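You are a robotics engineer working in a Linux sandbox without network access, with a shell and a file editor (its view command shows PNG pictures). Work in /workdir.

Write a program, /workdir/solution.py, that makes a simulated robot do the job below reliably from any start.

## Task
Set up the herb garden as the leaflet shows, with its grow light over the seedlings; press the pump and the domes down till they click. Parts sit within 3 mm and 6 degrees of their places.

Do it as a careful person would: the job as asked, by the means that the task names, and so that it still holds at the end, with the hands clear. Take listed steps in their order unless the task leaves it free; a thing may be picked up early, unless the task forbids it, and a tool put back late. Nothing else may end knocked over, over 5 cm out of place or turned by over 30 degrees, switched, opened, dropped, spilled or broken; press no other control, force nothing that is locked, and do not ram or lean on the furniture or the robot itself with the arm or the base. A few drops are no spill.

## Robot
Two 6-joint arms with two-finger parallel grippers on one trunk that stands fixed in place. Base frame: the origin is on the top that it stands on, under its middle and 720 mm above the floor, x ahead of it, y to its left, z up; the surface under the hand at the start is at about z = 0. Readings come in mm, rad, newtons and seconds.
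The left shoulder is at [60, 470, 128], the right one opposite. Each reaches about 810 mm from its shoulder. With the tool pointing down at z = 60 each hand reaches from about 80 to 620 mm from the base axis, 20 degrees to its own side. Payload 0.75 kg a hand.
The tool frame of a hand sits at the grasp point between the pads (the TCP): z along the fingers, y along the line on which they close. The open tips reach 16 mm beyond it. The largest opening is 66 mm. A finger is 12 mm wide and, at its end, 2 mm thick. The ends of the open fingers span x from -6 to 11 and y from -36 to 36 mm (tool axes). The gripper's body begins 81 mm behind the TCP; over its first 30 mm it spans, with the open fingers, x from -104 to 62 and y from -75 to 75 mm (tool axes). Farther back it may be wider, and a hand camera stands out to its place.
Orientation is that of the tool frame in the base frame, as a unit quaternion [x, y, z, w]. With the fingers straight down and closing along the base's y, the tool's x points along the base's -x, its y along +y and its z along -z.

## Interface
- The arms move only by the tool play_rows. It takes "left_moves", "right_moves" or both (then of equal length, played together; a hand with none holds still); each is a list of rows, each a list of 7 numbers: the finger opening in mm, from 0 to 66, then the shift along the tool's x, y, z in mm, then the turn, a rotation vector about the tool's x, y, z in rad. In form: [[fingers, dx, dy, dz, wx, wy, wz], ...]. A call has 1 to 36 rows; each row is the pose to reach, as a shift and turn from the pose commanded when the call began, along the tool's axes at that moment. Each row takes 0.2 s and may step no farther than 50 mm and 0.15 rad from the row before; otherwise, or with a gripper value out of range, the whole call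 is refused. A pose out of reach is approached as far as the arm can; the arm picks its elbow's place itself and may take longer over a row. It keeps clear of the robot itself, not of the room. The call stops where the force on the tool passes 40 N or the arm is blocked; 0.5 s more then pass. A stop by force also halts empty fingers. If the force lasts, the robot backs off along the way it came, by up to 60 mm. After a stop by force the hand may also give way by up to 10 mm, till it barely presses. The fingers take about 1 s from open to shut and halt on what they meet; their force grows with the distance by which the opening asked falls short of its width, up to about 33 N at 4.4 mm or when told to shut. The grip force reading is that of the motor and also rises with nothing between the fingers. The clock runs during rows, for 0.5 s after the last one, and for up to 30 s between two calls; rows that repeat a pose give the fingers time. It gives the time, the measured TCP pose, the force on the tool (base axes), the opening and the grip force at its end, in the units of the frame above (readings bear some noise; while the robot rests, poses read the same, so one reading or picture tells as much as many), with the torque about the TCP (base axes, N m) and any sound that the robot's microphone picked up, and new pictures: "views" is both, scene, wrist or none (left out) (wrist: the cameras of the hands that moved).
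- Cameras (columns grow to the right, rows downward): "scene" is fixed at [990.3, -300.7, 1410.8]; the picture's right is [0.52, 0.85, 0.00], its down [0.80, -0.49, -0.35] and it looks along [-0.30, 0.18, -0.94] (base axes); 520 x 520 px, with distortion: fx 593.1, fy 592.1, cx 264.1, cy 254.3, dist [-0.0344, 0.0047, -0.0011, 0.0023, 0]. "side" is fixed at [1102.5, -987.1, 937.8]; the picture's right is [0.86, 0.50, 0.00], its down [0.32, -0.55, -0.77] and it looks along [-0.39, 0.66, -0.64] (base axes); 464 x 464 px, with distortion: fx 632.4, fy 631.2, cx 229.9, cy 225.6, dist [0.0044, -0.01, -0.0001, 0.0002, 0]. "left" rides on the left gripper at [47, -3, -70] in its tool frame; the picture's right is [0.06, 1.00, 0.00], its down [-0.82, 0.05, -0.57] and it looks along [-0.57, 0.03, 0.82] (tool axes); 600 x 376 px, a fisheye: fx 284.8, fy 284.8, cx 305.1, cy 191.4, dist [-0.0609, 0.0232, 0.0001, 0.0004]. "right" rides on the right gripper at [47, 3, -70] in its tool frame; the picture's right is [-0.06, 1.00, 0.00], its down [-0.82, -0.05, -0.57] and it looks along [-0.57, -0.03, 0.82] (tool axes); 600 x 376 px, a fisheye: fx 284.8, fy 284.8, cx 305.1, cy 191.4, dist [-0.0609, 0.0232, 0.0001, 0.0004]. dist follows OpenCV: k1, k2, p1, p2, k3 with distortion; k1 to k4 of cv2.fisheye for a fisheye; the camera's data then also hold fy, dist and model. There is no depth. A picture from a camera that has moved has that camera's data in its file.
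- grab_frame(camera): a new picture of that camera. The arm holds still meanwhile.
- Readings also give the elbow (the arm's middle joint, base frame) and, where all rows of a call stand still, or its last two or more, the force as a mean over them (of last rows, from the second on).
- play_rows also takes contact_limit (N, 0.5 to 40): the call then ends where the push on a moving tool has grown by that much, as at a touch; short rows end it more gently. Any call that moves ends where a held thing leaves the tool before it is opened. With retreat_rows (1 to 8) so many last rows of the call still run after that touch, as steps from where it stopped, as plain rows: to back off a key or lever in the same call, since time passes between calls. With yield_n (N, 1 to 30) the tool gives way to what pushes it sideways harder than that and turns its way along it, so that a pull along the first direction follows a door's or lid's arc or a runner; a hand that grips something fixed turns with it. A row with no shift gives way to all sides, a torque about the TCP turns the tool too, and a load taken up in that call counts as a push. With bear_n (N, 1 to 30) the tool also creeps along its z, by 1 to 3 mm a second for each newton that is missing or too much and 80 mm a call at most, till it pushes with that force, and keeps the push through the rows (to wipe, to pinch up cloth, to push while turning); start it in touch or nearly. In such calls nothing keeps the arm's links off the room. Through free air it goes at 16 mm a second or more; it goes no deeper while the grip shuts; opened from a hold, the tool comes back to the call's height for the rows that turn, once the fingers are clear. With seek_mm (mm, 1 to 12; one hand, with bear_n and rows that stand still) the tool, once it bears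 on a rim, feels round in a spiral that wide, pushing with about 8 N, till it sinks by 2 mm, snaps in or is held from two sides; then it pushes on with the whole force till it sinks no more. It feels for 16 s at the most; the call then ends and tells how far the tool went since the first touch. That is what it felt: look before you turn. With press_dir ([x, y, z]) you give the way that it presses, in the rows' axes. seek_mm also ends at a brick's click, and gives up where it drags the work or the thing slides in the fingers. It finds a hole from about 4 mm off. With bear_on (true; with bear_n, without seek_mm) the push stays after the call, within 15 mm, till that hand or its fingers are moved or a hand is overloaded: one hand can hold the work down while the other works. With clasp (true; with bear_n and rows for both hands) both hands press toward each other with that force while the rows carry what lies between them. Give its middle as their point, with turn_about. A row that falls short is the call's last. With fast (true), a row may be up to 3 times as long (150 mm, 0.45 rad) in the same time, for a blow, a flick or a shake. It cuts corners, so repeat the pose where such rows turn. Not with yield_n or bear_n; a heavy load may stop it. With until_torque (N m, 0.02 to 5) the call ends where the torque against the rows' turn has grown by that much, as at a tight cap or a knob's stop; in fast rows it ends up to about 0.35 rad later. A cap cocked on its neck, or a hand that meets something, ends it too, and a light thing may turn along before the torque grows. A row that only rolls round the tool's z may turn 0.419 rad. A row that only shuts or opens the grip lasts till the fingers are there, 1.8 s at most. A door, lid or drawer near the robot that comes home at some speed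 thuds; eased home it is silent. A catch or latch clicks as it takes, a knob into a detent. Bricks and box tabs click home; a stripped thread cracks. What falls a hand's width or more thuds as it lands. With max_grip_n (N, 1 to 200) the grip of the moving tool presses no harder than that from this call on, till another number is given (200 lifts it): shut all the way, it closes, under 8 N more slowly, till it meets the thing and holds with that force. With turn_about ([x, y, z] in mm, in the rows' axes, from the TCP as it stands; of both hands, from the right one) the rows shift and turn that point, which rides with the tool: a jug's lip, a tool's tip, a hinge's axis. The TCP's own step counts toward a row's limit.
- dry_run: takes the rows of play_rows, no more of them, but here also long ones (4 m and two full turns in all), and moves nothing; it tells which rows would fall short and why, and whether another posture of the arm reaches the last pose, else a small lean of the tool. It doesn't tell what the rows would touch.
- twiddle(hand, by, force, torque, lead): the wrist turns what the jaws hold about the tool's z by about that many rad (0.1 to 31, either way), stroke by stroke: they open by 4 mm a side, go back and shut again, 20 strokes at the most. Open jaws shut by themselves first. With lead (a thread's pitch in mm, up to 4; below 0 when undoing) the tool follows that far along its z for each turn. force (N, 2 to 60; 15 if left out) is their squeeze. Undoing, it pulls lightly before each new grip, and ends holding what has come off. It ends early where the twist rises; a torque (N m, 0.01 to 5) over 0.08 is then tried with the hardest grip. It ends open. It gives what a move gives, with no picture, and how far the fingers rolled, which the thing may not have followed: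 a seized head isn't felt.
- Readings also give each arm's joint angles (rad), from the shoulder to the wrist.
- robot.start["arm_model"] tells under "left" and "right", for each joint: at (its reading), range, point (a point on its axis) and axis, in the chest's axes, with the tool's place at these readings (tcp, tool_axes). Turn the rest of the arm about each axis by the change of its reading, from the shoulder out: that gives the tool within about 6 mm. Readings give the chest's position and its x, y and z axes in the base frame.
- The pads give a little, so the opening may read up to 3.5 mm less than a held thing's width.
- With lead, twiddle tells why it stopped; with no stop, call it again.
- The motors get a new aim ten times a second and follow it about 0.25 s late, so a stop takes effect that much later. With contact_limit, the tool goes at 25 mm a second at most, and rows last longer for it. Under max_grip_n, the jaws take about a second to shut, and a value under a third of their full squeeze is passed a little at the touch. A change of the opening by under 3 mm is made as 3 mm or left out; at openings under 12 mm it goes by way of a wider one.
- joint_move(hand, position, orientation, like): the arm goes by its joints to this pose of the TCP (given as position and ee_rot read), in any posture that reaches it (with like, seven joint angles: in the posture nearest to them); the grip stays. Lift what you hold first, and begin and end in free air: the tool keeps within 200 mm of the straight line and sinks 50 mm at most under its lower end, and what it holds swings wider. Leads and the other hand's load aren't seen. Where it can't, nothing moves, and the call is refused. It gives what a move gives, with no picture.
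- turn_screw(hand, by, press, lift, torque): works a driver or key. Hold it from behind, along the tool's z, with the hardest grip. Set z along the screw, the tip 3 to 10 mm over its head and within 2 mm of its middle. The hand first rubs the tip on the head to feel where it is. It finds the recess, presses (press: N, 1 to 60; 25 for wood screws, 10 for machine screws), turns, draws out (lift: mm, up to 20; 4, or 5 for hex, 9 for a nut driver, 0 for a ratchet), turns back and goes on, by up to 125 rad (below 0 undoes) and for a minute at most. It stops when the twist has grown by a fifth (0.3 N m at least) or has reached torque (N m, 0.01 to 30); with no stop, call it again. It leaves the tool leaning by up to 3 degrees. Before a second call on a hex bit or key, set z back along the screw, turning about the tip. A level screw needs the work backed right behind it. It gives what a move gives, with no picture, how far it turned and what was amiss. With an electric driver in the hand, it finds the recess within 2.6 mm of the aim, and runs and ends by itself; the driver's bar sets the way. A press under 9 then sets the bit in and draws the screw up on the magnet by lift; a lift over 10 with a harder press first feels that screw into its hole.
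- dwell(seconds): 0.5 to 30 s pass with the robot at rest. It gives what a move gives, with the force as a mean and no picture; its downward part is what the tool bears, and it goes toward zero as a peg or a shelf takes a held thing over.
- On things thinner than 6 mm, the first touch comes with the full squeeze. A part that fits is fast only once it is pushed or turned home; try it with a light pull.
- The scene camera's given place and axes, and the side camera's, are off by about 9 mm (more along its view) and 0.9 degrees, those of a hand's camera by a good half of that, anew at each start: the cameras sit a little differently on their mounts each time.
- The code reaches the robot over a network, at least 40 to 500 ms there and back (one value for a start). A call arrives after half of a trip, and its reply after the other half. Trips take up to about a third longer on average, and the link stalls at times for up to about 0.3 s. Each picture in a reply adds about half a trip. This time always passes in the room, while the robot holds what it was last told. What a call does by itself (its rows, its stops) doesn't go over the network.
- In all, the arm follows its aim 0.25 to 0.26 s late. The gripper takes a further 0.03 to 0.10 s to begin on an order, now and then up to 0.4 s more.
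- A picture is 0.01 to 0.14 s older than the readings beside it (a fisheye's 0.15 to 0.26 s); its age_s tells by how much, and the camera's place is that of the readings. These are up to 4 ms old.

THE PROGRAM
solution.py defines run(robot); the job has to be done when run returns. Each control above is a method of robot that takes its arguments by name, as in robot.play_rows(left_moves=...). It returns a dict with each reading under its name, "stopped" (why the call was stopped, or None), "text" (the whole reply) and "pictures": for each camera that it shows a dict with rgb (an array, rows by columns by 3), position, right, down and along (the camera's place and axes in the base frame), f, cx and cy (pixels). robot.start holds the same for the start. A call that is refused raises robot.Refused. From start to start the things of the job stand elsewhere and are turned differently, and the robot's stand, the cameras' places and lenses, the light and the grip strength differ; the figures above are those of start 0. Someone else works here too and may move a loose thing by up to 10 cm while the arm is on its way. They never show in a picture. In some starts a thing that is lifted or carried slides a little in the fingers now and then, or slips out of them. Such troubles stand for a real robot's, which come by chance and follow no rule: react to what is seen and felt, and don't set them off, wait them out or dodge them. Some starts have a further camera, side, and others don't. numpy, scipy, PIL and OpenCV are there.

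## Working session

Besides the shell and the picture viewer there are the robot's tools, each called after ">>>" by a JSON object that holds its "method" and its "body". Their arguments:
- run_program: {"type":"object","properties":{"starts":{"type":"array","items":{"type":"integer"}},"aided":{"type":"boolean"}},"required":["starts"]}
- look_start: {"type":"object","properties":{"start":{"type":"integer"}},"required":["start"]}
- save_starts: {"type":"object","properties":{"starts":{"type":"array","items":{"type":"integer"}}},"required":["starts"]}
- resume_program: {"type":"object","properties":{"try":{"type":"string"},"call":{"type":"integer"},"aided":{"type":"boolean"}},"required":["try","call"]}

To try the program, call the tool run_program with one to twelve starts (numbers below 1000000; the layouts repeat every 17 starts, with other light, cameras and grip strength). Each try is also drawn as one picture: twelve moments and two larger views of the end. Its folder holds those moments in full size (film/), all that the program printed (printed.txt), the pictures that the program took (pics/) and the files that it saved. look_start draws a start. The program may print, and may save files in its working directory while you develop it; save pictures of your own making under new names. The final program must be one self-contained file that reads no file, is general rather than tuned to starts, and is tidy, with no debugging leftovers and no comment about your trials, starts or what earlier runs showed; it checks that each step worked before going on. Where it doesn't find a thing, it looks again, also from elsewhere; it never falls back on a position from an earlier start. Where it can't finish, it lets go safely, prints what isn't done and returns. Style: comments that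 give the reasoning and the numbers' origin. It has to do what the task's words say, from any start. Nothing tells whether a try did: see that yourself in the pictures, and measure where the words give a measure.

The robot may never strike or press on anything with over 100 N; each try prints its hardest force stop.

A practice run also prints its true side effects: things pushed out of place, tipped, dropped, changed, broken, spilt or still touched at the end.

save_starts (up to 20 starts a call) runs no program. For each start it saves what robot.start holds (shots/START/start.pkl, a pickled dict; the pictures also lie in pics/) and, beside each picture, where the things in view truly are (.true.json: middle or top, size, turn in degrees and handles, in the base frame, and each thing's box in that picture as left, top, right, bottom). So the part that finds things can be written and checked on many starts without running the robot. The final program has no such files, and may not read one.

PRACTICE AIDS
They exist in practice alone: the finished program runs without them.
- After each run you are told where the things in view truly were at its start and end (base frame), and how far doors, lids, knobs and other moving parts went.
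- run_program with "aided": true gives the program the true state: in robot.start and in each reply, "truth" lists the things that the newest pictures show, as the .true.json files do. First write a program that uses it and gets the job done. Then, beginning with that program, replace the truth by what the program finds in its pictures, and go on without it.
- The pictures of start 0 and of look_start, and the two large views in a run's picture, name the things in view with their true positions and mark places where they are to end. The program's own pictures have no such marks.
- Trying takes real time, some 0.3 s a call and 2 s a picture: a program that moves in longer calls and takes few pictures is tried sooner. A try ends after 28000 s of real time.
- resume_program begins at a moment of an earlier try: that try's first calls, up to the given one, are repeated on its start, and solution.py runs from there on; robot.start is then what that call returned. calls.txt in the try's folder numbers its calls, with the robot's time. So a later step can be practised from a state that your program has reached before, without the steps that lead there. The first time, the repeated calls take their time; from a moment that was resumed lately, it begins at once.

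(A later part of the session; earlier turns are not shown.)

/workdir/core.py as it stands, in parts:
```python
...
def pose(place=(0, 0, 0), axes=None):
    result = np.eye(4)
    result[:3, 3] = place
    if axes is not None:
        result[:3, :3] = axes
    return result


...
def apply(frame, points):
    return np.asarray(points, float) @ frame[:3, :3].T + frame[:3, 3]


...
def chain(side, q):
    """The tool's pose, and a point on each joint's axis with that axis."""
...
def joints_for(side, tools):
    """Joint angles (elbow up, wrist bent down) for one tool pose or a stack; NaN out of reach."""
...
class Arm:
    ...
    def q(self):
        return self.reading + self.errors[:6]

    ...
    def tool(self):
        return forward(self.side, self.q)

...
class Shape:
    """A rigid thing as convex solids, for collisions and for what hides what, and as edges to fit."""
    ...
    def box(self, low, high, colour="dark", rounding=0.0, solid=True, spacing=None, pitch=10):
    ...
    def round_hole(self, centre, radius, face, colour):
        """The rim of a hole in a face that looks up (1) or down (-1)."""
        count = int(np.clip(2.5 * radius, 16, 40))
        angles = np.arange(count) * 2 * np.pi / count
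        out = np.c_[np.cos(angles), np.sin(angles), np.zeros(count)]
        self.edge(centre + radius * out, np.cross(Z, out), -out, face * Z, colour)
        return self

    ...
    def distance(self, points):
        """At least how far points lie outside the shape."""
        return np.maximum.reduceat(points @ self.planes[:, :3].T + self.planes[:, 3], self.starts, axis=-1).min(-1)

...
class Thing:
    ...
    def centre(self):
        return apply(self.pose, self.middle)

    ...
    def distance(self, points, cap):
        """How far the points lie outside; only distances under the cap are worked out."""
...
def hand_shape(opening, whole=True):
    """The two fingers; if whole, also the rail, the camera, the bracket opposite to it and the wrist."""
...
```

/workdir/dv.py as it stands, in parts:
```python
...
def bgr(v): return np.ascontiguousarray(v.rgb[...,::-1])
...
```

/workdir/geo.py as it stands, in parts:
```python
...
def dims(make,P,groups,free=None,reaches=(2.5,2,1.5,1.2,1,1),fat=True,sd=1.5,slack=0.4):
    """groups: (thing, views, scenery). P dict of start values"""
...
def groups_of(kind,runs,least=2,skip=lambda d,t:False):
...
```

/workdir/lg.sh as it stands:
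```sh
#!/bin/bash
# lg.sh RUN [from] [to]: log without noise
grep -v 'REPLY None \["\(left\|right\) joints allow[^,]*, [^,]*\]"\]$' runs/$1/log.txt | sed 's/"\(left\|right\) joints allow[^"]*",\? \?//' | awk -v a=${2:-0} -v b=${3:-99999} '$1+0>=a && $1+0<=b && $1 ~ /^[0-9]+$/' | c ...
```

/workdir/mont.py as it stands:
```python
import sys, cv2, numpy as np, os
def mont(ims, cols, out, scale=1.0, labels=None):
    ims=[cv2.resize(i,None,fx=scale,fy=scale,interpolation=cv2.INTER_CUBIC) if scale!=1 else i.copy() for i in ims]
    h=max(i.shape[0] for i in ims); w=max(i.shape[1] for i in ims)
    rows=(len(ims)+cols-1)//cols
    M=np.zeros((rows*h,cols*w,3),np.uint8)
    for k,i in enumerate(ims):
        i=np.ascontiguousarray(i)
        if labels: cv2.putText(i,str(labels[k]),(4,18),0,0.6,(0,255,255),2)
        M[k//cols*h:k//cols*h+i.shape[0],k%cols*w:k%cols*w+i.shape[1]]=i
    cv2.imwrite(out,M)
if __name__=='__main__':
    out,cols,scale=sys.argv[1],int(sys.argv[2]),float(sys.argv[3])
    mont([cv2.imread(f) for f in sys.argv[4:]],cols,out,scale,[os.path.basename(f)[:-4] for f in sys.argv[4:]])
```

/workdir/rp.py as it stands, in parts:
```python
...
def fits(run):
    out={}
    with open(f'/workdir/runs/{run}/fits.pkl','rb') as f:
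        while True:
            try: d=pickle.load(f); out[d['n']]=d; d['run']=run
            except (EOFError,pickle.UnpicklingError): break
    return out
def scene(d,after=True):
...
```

View /tmp/a.png

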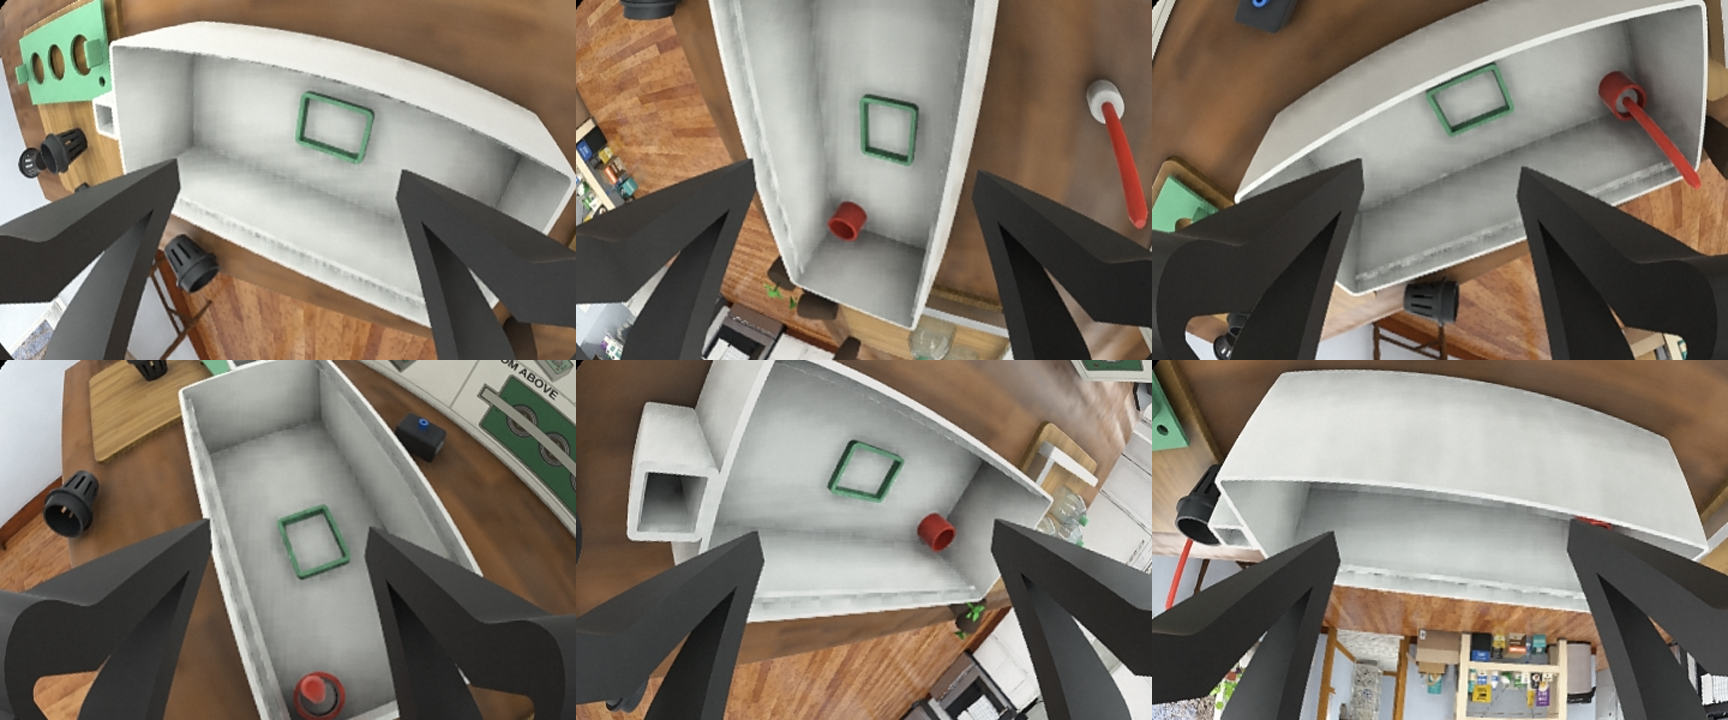

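```bash
cd /workdir; W=190 ./lg.sh 011_start10 340 365 | grep -v "insert\|recover\|=plan\|lift" | head -20 ; W=150 ./lg.sh 011_start0 294 320 | grep -v "fit#\|insert\|recover\|=plan\|lift" | head -12; cat > /tmp/a.py <<'E'
from geo import *
def md(P):
    shape=Shape().box((-P['l'],-P['w'],0),(P['l'],P['w'],P['t']),'mint',spacing=7,pitch=100)
    for h,face in ((0,-1),(P['t'],1)):
        shape.round_hole(np.array([P['hx'],P['hy'],h]),P['hr'],face,'mint')
        for x in (-P['x'],0,P['x']): shape.round_hole(np.array([x,0,h]),P['R'],face,'mint')
    for x in (P['tx'],-P['tx']): shape.box((x-P['tt'],-P['tw'],P['t']),(x+P['tt'],P['tw'],P['th']),'mint',rounding=.9,spacing=3.9,pitch=100)
    return shape
for runs in (['011_start16'],['011_start10']):
    G=groups_of('deck',runs,2,lambda d,t:t.pose[2,2]<.99 and t.centre[2]<100 or d['calls']>341 and 'start10' in d['run'])[:14]; print(len(G),end=' ')
    dims(md,dict(l=120.5,w=53.5,t=4,hx=102.8,hy=-32.9,hr=5,x=68,R=24.2,tx=111,tt=2.8,tw=14,th=22),G)
E
./py /tmp/a.py; grep -o '"name": "garden deck"[^}]*' shots/0/pics/*scene*.true.json | head -1 | cut -c1-250
```

```text
 340  596    fit#82 [340] tank 0.64[0.7] d[-0. -0.  0.] r[-0. -0. -0.]
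 340  596    fit#83 [339, 340] tank 0.72[1.  0.8] d[ 0.5 -0.1 -0. ] r[ 0. -0. -0.] | deck 0.91[0.9 0.9] d[-0.   0.2  0.2] r[ 0.1  0.6 -0. ]
 340  596   =sight off [-1.1 -1.1 14.3] tilt [-0.5  0.3  0.1] w 5.3 slip [ 1.1  0.7 -0.5]
 345  603   tap [ 1.6 -1.5  3.4]
 346  604    =lower True [ 0.4 -0.   2.5]
 347  605   =press_home True h -2.1
 355  620 fit#84 [353, 355] tank 0.89[0.9 1. ] d[-0.5  0.4  0.1] r[ 0.1 -0.  -0.1] | deck 0.09[0.1 0.1] d[-1.  -0.3  0.1] r[-0.2 -0.6  0.1]
 360  632 fit#85 [353, 355, 357, 360] tank 0.90[1.  0.9 1.  0.9] d[-0.3 -0.1 -0.6] r[ 0.  0. -0.] | deck 0.06[0.1 0.1 0.1 0.1] d[-0.6 -0.3 -1.1] r[-1.   0.8 -0.2]
 365  641   fit#86 [363, 365] deck 0.09[0.1 0.1] d[ 2.8  2.7 -0.9] r[ 0.1 -0.1  1.4]
 294  542   tap [ 3.1 -1.4  5.3]
 297  544   =sight off [ 2.4 -2.8 32.4] tilt [-0.3 -0.4  0.4] w 5.0 slip [-1.3  0.4 -6.7]
 302  551   tap [1.2 0.3 4.4]
 302  551  enter L [ 0.  0. 81.] True 4
 305  553   =sight off [-1.5 -5.1 21.1] tilt [-12.1   1.   -0.2] w 5.0 slip [ 3.6  0.5 -5.6]
 311  560   =sight off [ 0.  -3.  14.2] tilt [-16.4   0.5  -0.9] w 5.0 slip [ 5.5  0.6 -2.7]
 315  569   tap [-0.2 -0.6 -0.7]
 316  570   =press_home True h -3.5
 318  572 cpu 23.663043556
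12 l=120.18(0.17) w=53.25(0.12) t=3.39(0.16) hx=102.78(0.21) hy=-32.96(0.20) hr=5.56(0.15) x=67.88(0.08) R=24.36(0.08) tx=110.87(0.15) tt=2.82(0.11) tw=13.48(0.21) th=21.36(0.29) fat 0.12 px; median resid 0.21 px, n=7944
14 l=120.29(0.13) w=53.26(0.15) t=3.31(0.17) hx=102.82(0.38) hy=-33.02(0.34) hr=5.65(0.26) x=67.95(0.10) R=24.44(0.08) tx=110.78(0.16) tt=3.02(0.12) tw=13.34(0.26) th=21.17(0.35) fat 0.23 px; median resid 0.29 px, n=4957
"name": "garden deck", "centre": [387.0, -341.0, 26.0], "size": [241.0, 107.0, 22.0], "yaw": 90.0, "tilt": 0, "foot_top_z": [15.0, 37.0], "box": [70, 232, 176, 314]
```

```bash
cd /workdir; grep -h "REPLY" runs/011_start*/log.txt | sed 's/^ *[0-9]* *[0-9]* *//' | cut -c1-120 | sort | uniq -c; cat > /tmp/a.py <<'E'
from rp import *
F=fits('011_start5')
for n in F:
    d=F[n]
    if d['calls'] in (250,258) and len(d['views'])==2:
        V,S,FR=scene(d); q=V[0].q; tool=V[0].cover[0].pose; q=joints_for('right',tool); _,pts,_=chain('right',q)
        print(d['calls'],q.round(2),pts[2].round(),pts[4].round(),tool[:3,3].round())
        for name,a,b in (('upper',0,2),('fore',2,4)):
            L=np.linspace(pts[a],pts[b],9)
            for t in S+[c for c in V[0].cover[1:4]]:
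                g=t.distance(L,200)
                if g.min()<90: print(' ',name,t.kind,g.round(),t.centre.round())
        sk=apply(tool,hand_shape(6).skin); print([(t.kind,t.distance(sk,99).min().round()) for t in S+V[0].cover[1:4] if t.distance(sk,99).min()<40])
        ims=[bgr(v) for v in V]
print([ (t['centre'],t['size'],t['yaw']) for t in d['truth'] if 'leaf' in t['name']])
E
./py /tmp/a.py; python3 mont.py /tmp/a.png 3 1 runs/011_start5/film/09* runs/011_start5/film/10* runs/011_start5/film/11*
```

```text
      6 REPLY None ['heard: snap']
      2 REPLY None ['the right forearm leant on something, up to 4 N']
      1 REPLY stopped in row 6 (right hand): the held thing left the tool; the commanded pose is now the measured one ['stopped 
[([182.0, 40.0, 133.0], [420.0, 193.0, 265.0], 96.0)]
```

View /tmp/a.png

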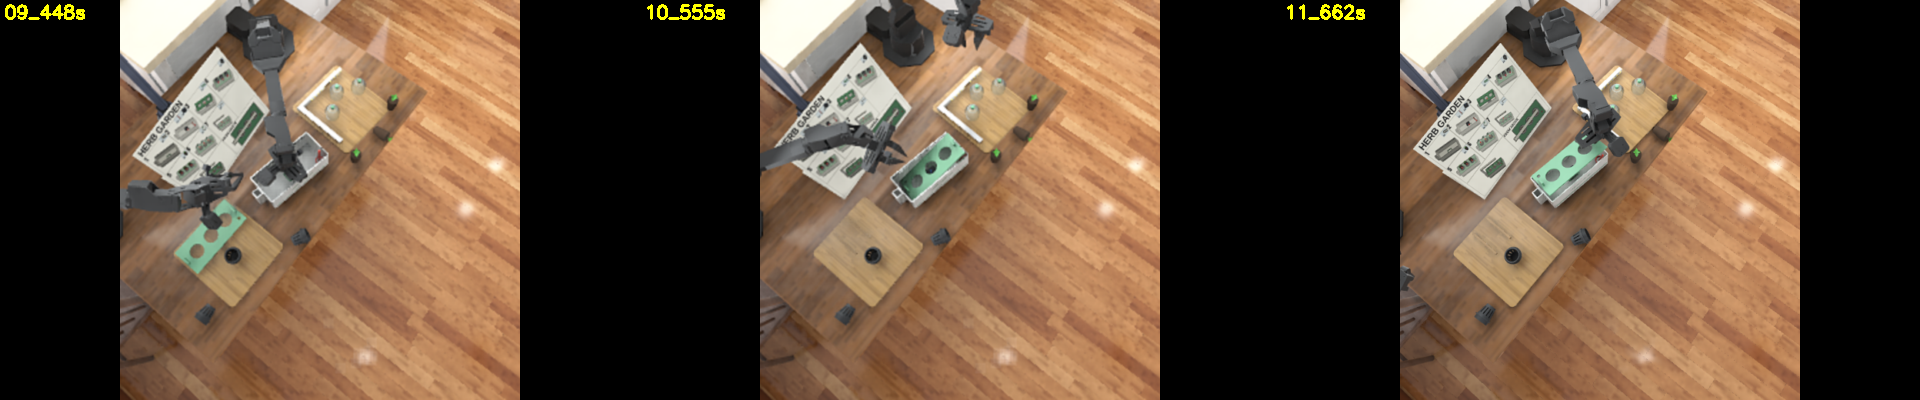

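```bash
cd /workdir && ls && wc -l src/*
```

```text
__pycache__
ba.py
build.py
core.py
dev.py
dv.py
e1.py
e2.py
e3.py
e4.py
e5.py
fit2.py
fit3.py
fitarm.py
fitj.py
fitj2.py
fric.py
geo.py
kin.py
lg.sh
mock.py
mont.py
pics
plan_test.py
plot.py
py
rp.py
runs
shots
solution.py
src
start0
tcal.py
truth.py
view
vis.py
   166 src/10_geometry.py
    66 src/20_camera.py
   134 src/30_calibration.py
   163 src/40_arm.py
   153 src/50_shapes.py
   121 src/55_parts.py
   217 src/60_vision.py
   145 src/65_search.py
   357 src/70_planning.py
   248 src/80_survey.py
   364 src/90_job.py
  2134 total
```

```bash
cd /workdir && cat src/90_job*
```

```text
# --------------------------------------------------------------------- the job

CLICKS = ("pump", "dome")
DROPPED_IN = ("pot", "seedling")        # they taper, and so find their own middle
HOVER = 6.0                             # a part is lined up this far over a mouth; closer, shadows blur its outline
# Where a part that sticks at a mouth is tried next (mm): the fits have about 1.2 mm of play all round.
TAPS = [np.zeros(3)] * 2 + [radius * rot_z(angle * DEG) @ X for radius, angles in ((1.5, (0, 180, 90, 270)), (2.6, (45, 225, 135, 315)))
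                            for angle in angles]


def only(grasp, width):
    return grasp[None], np.array([width]), np.zeros(1)


class Gardener(Watcher):
    """Takes the parts one by one and puts them into the tank."""

    def __init__(self, robot):
        super().__init__(robot)
        self.seats = {}                 # where each part in the garden belongs, in the tank's frame
        self.origins = {}               # where each part last lay on the table
        self.stop = None                # the held part's next stop, if that isn't the garden
        self.measured_by = None         # the arm that last measured the tank
        self.measured = None            # and the pose that it found

    # ------------------------------------------------------------ taking

    def plan(self, part, seat):
        """The arm and grasp with which to take a part, and the part's next stop; None if there is no way.
        The stop is None for the garden, else a pose with the grasp, if any, that takes the part over there."""
        grasps = grasps_of(part.kind)
        start, end = Station(self, part, part.pose, grasps), Station(self, part, self.tank.pose @ seat, grasps, final=True)
        legs, cost = plan_for(self, part, self.tank, start, end)
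        passing = part.kind in BALANCE and cost > 2 * LEG + 1 and hand_over_for(self, part, start, end)
        if passing and passing[-1] < cost + 2:
            (side, grasp, twin), taker, frame, cost = passing
            stop = frame, (start.grasps[taker[1]], start.widths[taker[1]])
        elif legs:
            _, (side, grasp, twin), station, _ = legs[0]
            stop = None if station is end else (station.pose, None)
        else:
            return None
        return self.arms[SIDES[side]], (twins_of(part.kind)[twin] @ start.grasps[grasp], start.widths[grasp]), stop

    def grip(self, arm, part, grasp, width):
        """Measure a part, come at it, look once more and close the fingers on it."""
        planned = part.pose
        arm.fingers(opening_for(width))
        views = self.inspect(arm, part)
        if turn_between(part.kind, planned, part.pose) > 12 * DEG:
            raise Trouble(f"the {part.kind} lies otherwise than it seemed")
        self.go(arm, joints_for(arm.side, part.pose @ grasp @ BACKED))
        if not self.refit(part, views + [self.look(arm)], FINE):
            raise Trouble(f"the {part.kind} has moved")
        arm.settle(part.pose @ grasp @ BACKED, 2)
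        arm.straight(part.pose @ grasp @ pose(-3 * Z), step=8)
        arm.settle(part.pose @ grasp, 1)
        arm.width = width
        arm.fingers(0, max_grip_n=SQUEEZE[part.kind])
        if not arm.holds():
            arm.fingers(opening_for(width))
            arm.straight(arm.tool @ BACKED)
            raise Trouble(f"the fingers missed the {part.kind}")
        # The closing fingers have drawn the part to their middle.
        in_hand = inverse(arm.tool) @ part.pose
        arm.held = part
        arm.in_hand = arm.gripped = shifted(in_hand, -(in_hand @ grasp)[1, 3] * Y)

    def let_go(self, arm, opening):
        arm.held = None
        arm.fingers(opening)

    def in_hand_freedom(self, arm):
        """Between the pads a part slides, mostly downward, and turns round the line on which they close;
        a long one also droops."""
        if not arm.holds():
            raise Trouble(f"the {arm.held.kind} has slipped out")
        tool, droop = arm.tool, 3 if arm.held.kind in BALANCE else 1
        pads = tool @ pose(CONTACT, rot_y(np.arctan2(tool[2, 0], tool[2, 2])))
        return Freedom([arm.held], pads, [droop, 2 + droop, droop, 1, 0.5, 3], tool @ arm.gripped)

    def check_hold(self, arm):
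        """See how the part sits in the hand."""
        fit([self.in_hand_freedom(arm)], [self.look(arm)], self.scenery, COARSE[1:], 0.01)
        arm.in_hand = inverse(arm.tool) @ arm.held.pose

    def twin_for(self, arm, frame, final=False):
        """The twin in which the held part, as it really sits in the hand, can be brought to a pose; or None."""
        entry = Station(self, arm.held, frame, only(inverse(arm.in_hand), arm.width), final).choose(arm.side)
        return entry and twins_of(arm.held.kind)[entry[2]]

    def hand_over(self, giver, frame, grasp, width):
        part, taker = giver.held, self.other(giver)
        self.go(giver, joints_for(giver.side, frame @ inverse(giver.in_hand)))
        self.check_hold(giver)
        self.grip(taker, part, grasp, width)
        self.stop = None
        self.let_go(giver, opening_for(giver.width))
        giver.straight(giver.tool @ BACKED)
        self.park(giver)
        self.check_hold(taker)

    def set_down(self, arm, *wished):
        """Put the held part on the table: at a wished pose, else where it lay, else anywhere that the hand can manage."""
        part = arm.held
        spare = (spot.pose for anywhere in (False, True)
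                 for spot in spots_for(self, part, self.tank, only(inverse(arm.in_hand), arm.width), anywhere))
        for frame in itertools.chain(wished, self.origins.get(part, ()), spare):
            twin = self.twin_for(arm, frame)
            if twin is not None:
                break
        else:
            raise Trouble(f"no place to set the {part.kind} down")
        frame = frame @ twin
        self.go(arm, joints_for(arm.side, shifted(frame, LIFT * Z) @ inverse(arm.in_hand)))
        self.check_hold(arm)
        goal = frame @ inverse(arm.in_hand)
        arm.settle(shifted(goal, (BOARD + 4) * Z), 2)
        arm.lower(shifted(goal, -14 * Z), 4)
        arm.relax()
        self.let_go(arm, opening_for(arm.width))
        arm.straight(arm.tool @ BACKED)

    # --------------------------------------------------------- putting in

    def measure_garden(self, arm):
        if self.measured_by is not arm:
            self.measured_by = None
            self.inspect(arm, self.tank)
            self.measured_by, self.measured = arm, self.tank.pose

    def host(self, kind, seat):
        """The pot onto which a dome goes."""
        pots = [thing for thing in self.garden if thing.kind == "pot" and kind == "dome"]
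        return min(pots, key=lambda pot: norm(self.seats[pot][:3, 3] - seat[:3, 3]), default=None)

    def target(self, kind, seat):
        """The pose for a part in the base frame. A dome's follows its pot, which has some play in the deck."""
        frame, host = self.tank.pose @ seat, self.host(kind, seat)
        if host:
            frame[:2, 3] = apply(host.pose, 50 * Z)[:2]
        return frame

    def tool_at(self, arm, seat, height, offset=0):
        """The tool's pose that has the held part so high over its seat."""
        return shifted(self.target(arm.held.kind, seat), height * Z + offset) @ inverse(arm.in_hand)

    def height(self, arm, seat):
        return arm.tool[2, 3] - self.tool_at(arm, seat, 0)[2, 3]

    def sight(self, arm, seat, watching, reaches=FINE):
        """Measure the held part and the garden in the same pictures. The hand's own camera can't tell
        distances along its view, so the other hand's camera, if it is watching, looks from the side."""
        part, host = arm.held, self.host(arm.held.kind, seat)

        def adjust_to(views):
            freedoms = [Freedom(self.garden, pose(apply(self.tank.pose, RIM * Z)), [0.2, 0.2, 0.5, 1.5, 1.5, 0.8], self.measured),
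                        self.in_hand_freedom(arm)]
            if host:
                freedoms.append(Freedom([host], host.pose @ pose(45 * Z), [0.5, 0.5, 0.01, 0.7, 0.7, 0.5], self.tank.pose @ self.seats[host]))
            fit(freedoms, views, self.scenery, reaches, [0.01, 1.5][:len(views)])
            arm.in_hand = inverse(arm.tool) @ part.pose

        own = self.look(arm)
        adjust_to([own])
        verdicts = [verdict(self.tank)]
        if watching:
            # The two arms disagree by some millimetres, so first the other camera is put where its picture says.
            side = self.look(self.other(arm))
            side.pose, = fit([Freedom(self.garden + [part], part.pose, [0.01] * 6)], [side], self.scenery, COARSE[:5], 4)
            verdicts.append(verdict(self.tank))
            if verdicts[-1]:
                adjust_to([own, side])
        if False in verdicts and True not in verdicts:
            self.measured_by = None
            raise Trouble("the tank has moved")

    def watch(self, arm, seat):
        """Bring the other hand's camera to where it sees the held part meet its place; tells whether that worked."""
        part, mouth = arm.held, MOUTHS[arm.held.kind][-1]
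        tool = self.tool_at(arm, seat, 0)
        ghosts = [Thing("unknown", piece.pose, piece.shape) for frame in (tool, tool @ BACKED, self.tool_at(arm, seat, CLEAR[part.kind]))
                  for piece in arm_pieces(arm.side, joints_for(arm.side, frame), arm.width + PLAY) if not np.isnan(piece.pose).any()]
        points = apply(shifted(self.target(part.kind, seat), (mouth + 3) * Z), part.shape.corners[part.shape.corners[:, 2] < 1])
        own = types.SimpleNamespace(place=(tool @ arm.camera)[:3, 3])
        deep = points[:, 2].max() < self.table + RIM
        with self.keeping_off(ghosts):
            return self.take_stand(self.other(arm), part, points, 150 + 60 * (part.kind == "deck"), [own], 0.5 if deep else 1.0)

    def line_up(self, arm, seat, watching, height, offset=0):
        """Hold the part so high over its seat; look again after any large correction."""
        for _ in range(3):
            self.sight(arm, seat, watching)
            miss = norm((arm.held.pose[:3, 3] - self.target(arm.held.kind, seat)[:3, 3] - offset)[:2])
            arm.settle(self.tool_at(arm, seat, height, offset), 0.9)
            if miss < 3:
                return

    def insert(self, arm, seat):
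        """Put the held part into its place and let it go."""
        part, kind = arm.held, arm.held.kind
        self.measure_garden(arm)
        twin = self.twin_for(arm, self.target(kind, seat), final=True)
        if twin is None:
            raise Misfit(f"the {kind} can't go in as it is held")
        seat = seat @ twin
        # A first look is taken from over the whole garden, in case that has been moved.
        top = max(thing.corners[:, 2].max() for thing in self.garden) - self.target(kind, seat)[2, 3]
        self.go(arm, raised(arm.side, joints_for(arm.side, self.tool_at(arm, seat, CLEAR[kind])), max(0, top + 15 - CLEAR[kind])))
        watching = self.watch(arm, seat)
        self.sight(arm, seat, watching, COARSE[1:])
        self.go(arm, joints_for(arm.side, self.tool_at(arm, seat, CLEAR[kind])))
        clear = self.tool_at(arm, seat, CLEAR[kind])[2, 3]
        try:
            self.line_up(arm, seat, watching, CLEAR[kind] if kind == "dome" else MOUTHS[kind][0] + HOVER)
            if kind in DROPPED_IN:
                arm.lower(self.tool_at(arm, seat, lift_for(kind, inverse(arm.in_hand), arm.width) or -3), 12)
            else:
                for mouth in MOUTHS[kind]:
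                    self.enter(arm, seat, watching, mouth)
            arm.relax()
            self.let_go(arm, arm.width + PLAY)
            self.garden.append(part)
            self.seats[part] = seat
            part.pose = self.target(kind, seat)
        finally:
            arm.straight(arm.tool @ BACKED if kind == "light" and not arm.held else shifted(arm.tool, (clear - arm.tool[2, 3]) * Z), step=9)
        self.park(self.other(arm))

    def enter(self, arm, seat, watching, mouth):
        """Feel for a mouth with the held part, and after the last one take it all the way home."""
        kind, clicks = arm.held.kind, arm.clicks
        for offset in TAPS:
            arm.straight(self.tool_at(arm, seat, mouth + HOVER, offset), step=6, free=False)
            self.line_up(arm, seat, watching, mouth + HOVER, offset)
            # Aimed 7 mm too deep, a part that misses the mouth bears on the rim with about 3 N.
            arm.straight(self.tool_at(arm, seat, mouth - 7, offset), step=4, free=False)
            if self.height(arm, seat) < mouth - 2.5 and (mouth != MOUTHS[kind][-1] or self.press_home(arm, seat, offset, clicks)):
                return
        raise Misfit(f"the {kind} won't go in")

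    def press_home(self, arm, seat, offset, clicks):
        """Lower the held part till it bears, and push it straight down, harder and harder, till it clicks or,
        if it has no catch, is at the bottom. Tells whether it is."""
        catch = arm.held.kind in CLICKS

        def home():
            return arm.clicks > clicks if catch else self.height(arm, seat) < 2.5

        # The catches take up to 25 N, and the joints' friction up to 8 N more.
        for force in (7, 12, 16, 20, 24, 27, 30, 33, 33) if catch else (5, 8, 8, 10):
            if force < 11 and self.height(arm, seat) > 0:
                arm.lower(self.tool_at(arm, seat, -5, offset), 10)
            if home() or (catch and self.height(arm, seat) > 5):
                break
            # The robot's own limit of 40 N, friction included, may end a push.
            with contextlib.suppress(Stopped):
                arm.push(joints_for(arm.side, self.tool_at(arm, seat, self.height(arm, seat), offset)), arm.held.centre, -force * Z)
        arm.relax()
        return home()

    def sits(self, part):
        """Whether a part, as last measured, is within the task's 3 mm and 6 degrees of its place."""
        seat = self.tank.pose @ self.seats[part]
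        return norm(part.centre - apply(seat, part.middle)) < 3 and turn_between(part.kind, part.pose, seat) < 6 * DEG

    def confirm(self, arm, part):
        """Measure a part that was let go; if it doesn't sit in its place, it counts as loose again."""
        views, points = [], some_points(part)
        points = points[points[:, 2] > self.table + (RIM if len(self.garden) > 3 else 0)]
        for _ in range(2):
            views = self.study(arm, part, points, 140 + 0.5 * part.radius, 2, views)
            fit([Freedom(self.garden, pose(apply(self.tank.pose, RIM * Z)), [0.3, 0.3, 2, 3, 3, 2]),
                 Freedom([part], pose(part.centre), [3, 3, 3, 2, 2, 3])], views, self.scenery, COARSE[1:])
            self.measured_by, self.measured = arm, self.tank.pose
            if verdict(part) is not False and self.sits(part):
                return
        self.garden.remove(part)
        raise Trouble(f"the {part.kind} doesn't sit in its place")

    # ------------------------------------------------------------ the whole

    def take(self, kind, seat, begun):
        """Pick up a loose part of a kind; one that was begun with comes first."""
        loose = [thing for thing in self.things if thing.kind == kind and thing not in self.garden]
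        # A part that lies needs a slanting hand at the tank, for which there is more room early on.
        for part in sorted(loose, key=lambda thing: (thing is not begun, thing.pose[2, 2] > 0.9, norm(thing.centre - self.tank.centre))):
            plan = self.plan(part, seat)
            if plan:
                return part, *plan
        raise Trouble(f"no way to take a {kind}")

    def lift(self, arm, part, grasp):
        self.park(self.other(arm))
        if not self.stop:
            self.measure_garden(arm)
        self.grip(arm, part, *grasp)
        if (np.abs(local(self.tank.pose, part.centre)[:2]) > [150, 70]).any():
            self.origins[part] = [part.pose]
        arm.straight(shifted(arm.tool, LIFT * Z), step=8)
        self.check_hold(arm)

    def recover(self, part, afresh):
        """After a step has failed: find a part that has slipped out; to begin afresh, set down one that hasn't."""
        arm = self.holder(part)
        if arm and not arm.holds():
            self.let_go(arm, arm.width)
            self.find_again(part)
        elif arm and afresh:
            self.park(self.other(arm))
            self.set_down(arm)

    def install(self, kind, seat):
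        """Bring a part to a seat, by way of the table or the other hand if need be."""
        part, troubles = None, []
        for _ in range(TRIES):
            try:
                if troubles and part:
                    self.recover(part, len(troubles) > 1 or isinstance(troubles[-1], Misfit))
                if not (part and self.holder(part)):
                    troubles = []
                    part, arm, grasp, self.stop = self.take(kind, seat, part)
                    self.lift(arm, part, grasp)
                if self.stop and not self.stop[1]:
                    self.set_down(self.holder(part), self.stop[0])
                    continue
                if self.stop:
                    self.hand_over(self.holder(part), self.stop[0], *self.stop[1])
                arm = self.holder(part)
                self.insert(arm, seat)
                return self.confirm(arm, part)
            except Lost:
                raise
            except Trouble as trouble:
                print(f"{trouble}; trying again")
                troubles.append(trouble)
        raise Trouble(f"the {kind} could not be put in")

    def work(self):
        """The leaflet's steps, in their order."""
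        self.survey()
        for kind, place in (("float", TUBE), ("pump", 0 * X), ("deck", 0 * X)):
            self.install(kind, pose(place + LEVEL[kind] * Z))
        for kind in ("pot", "seedling", "dome"):
            # The hole furthest from the parts comes first, so that no part is carried over another.
            supply = np.mean([thing.centre for thing in self.things if thing.kind == kind], 0)
            for x in sorted(HOLES, key=lambda x: -norm(apply(self.tank.pose, x * X) - supply)):
                self.install(kind, pose(x * X + LEVEL[kind] * Z))
        self.install("light", pose(SOCKET + LEVEL["light"] * Z))
        for arm in self.arms.values():
            self.park(arm)


TRIES = 14


def run(robot):
    gardener = Gardener(robot)
    try:
        gardener.work()
    except Trouble as trouble:
        print("Not finished:", trouble)
```

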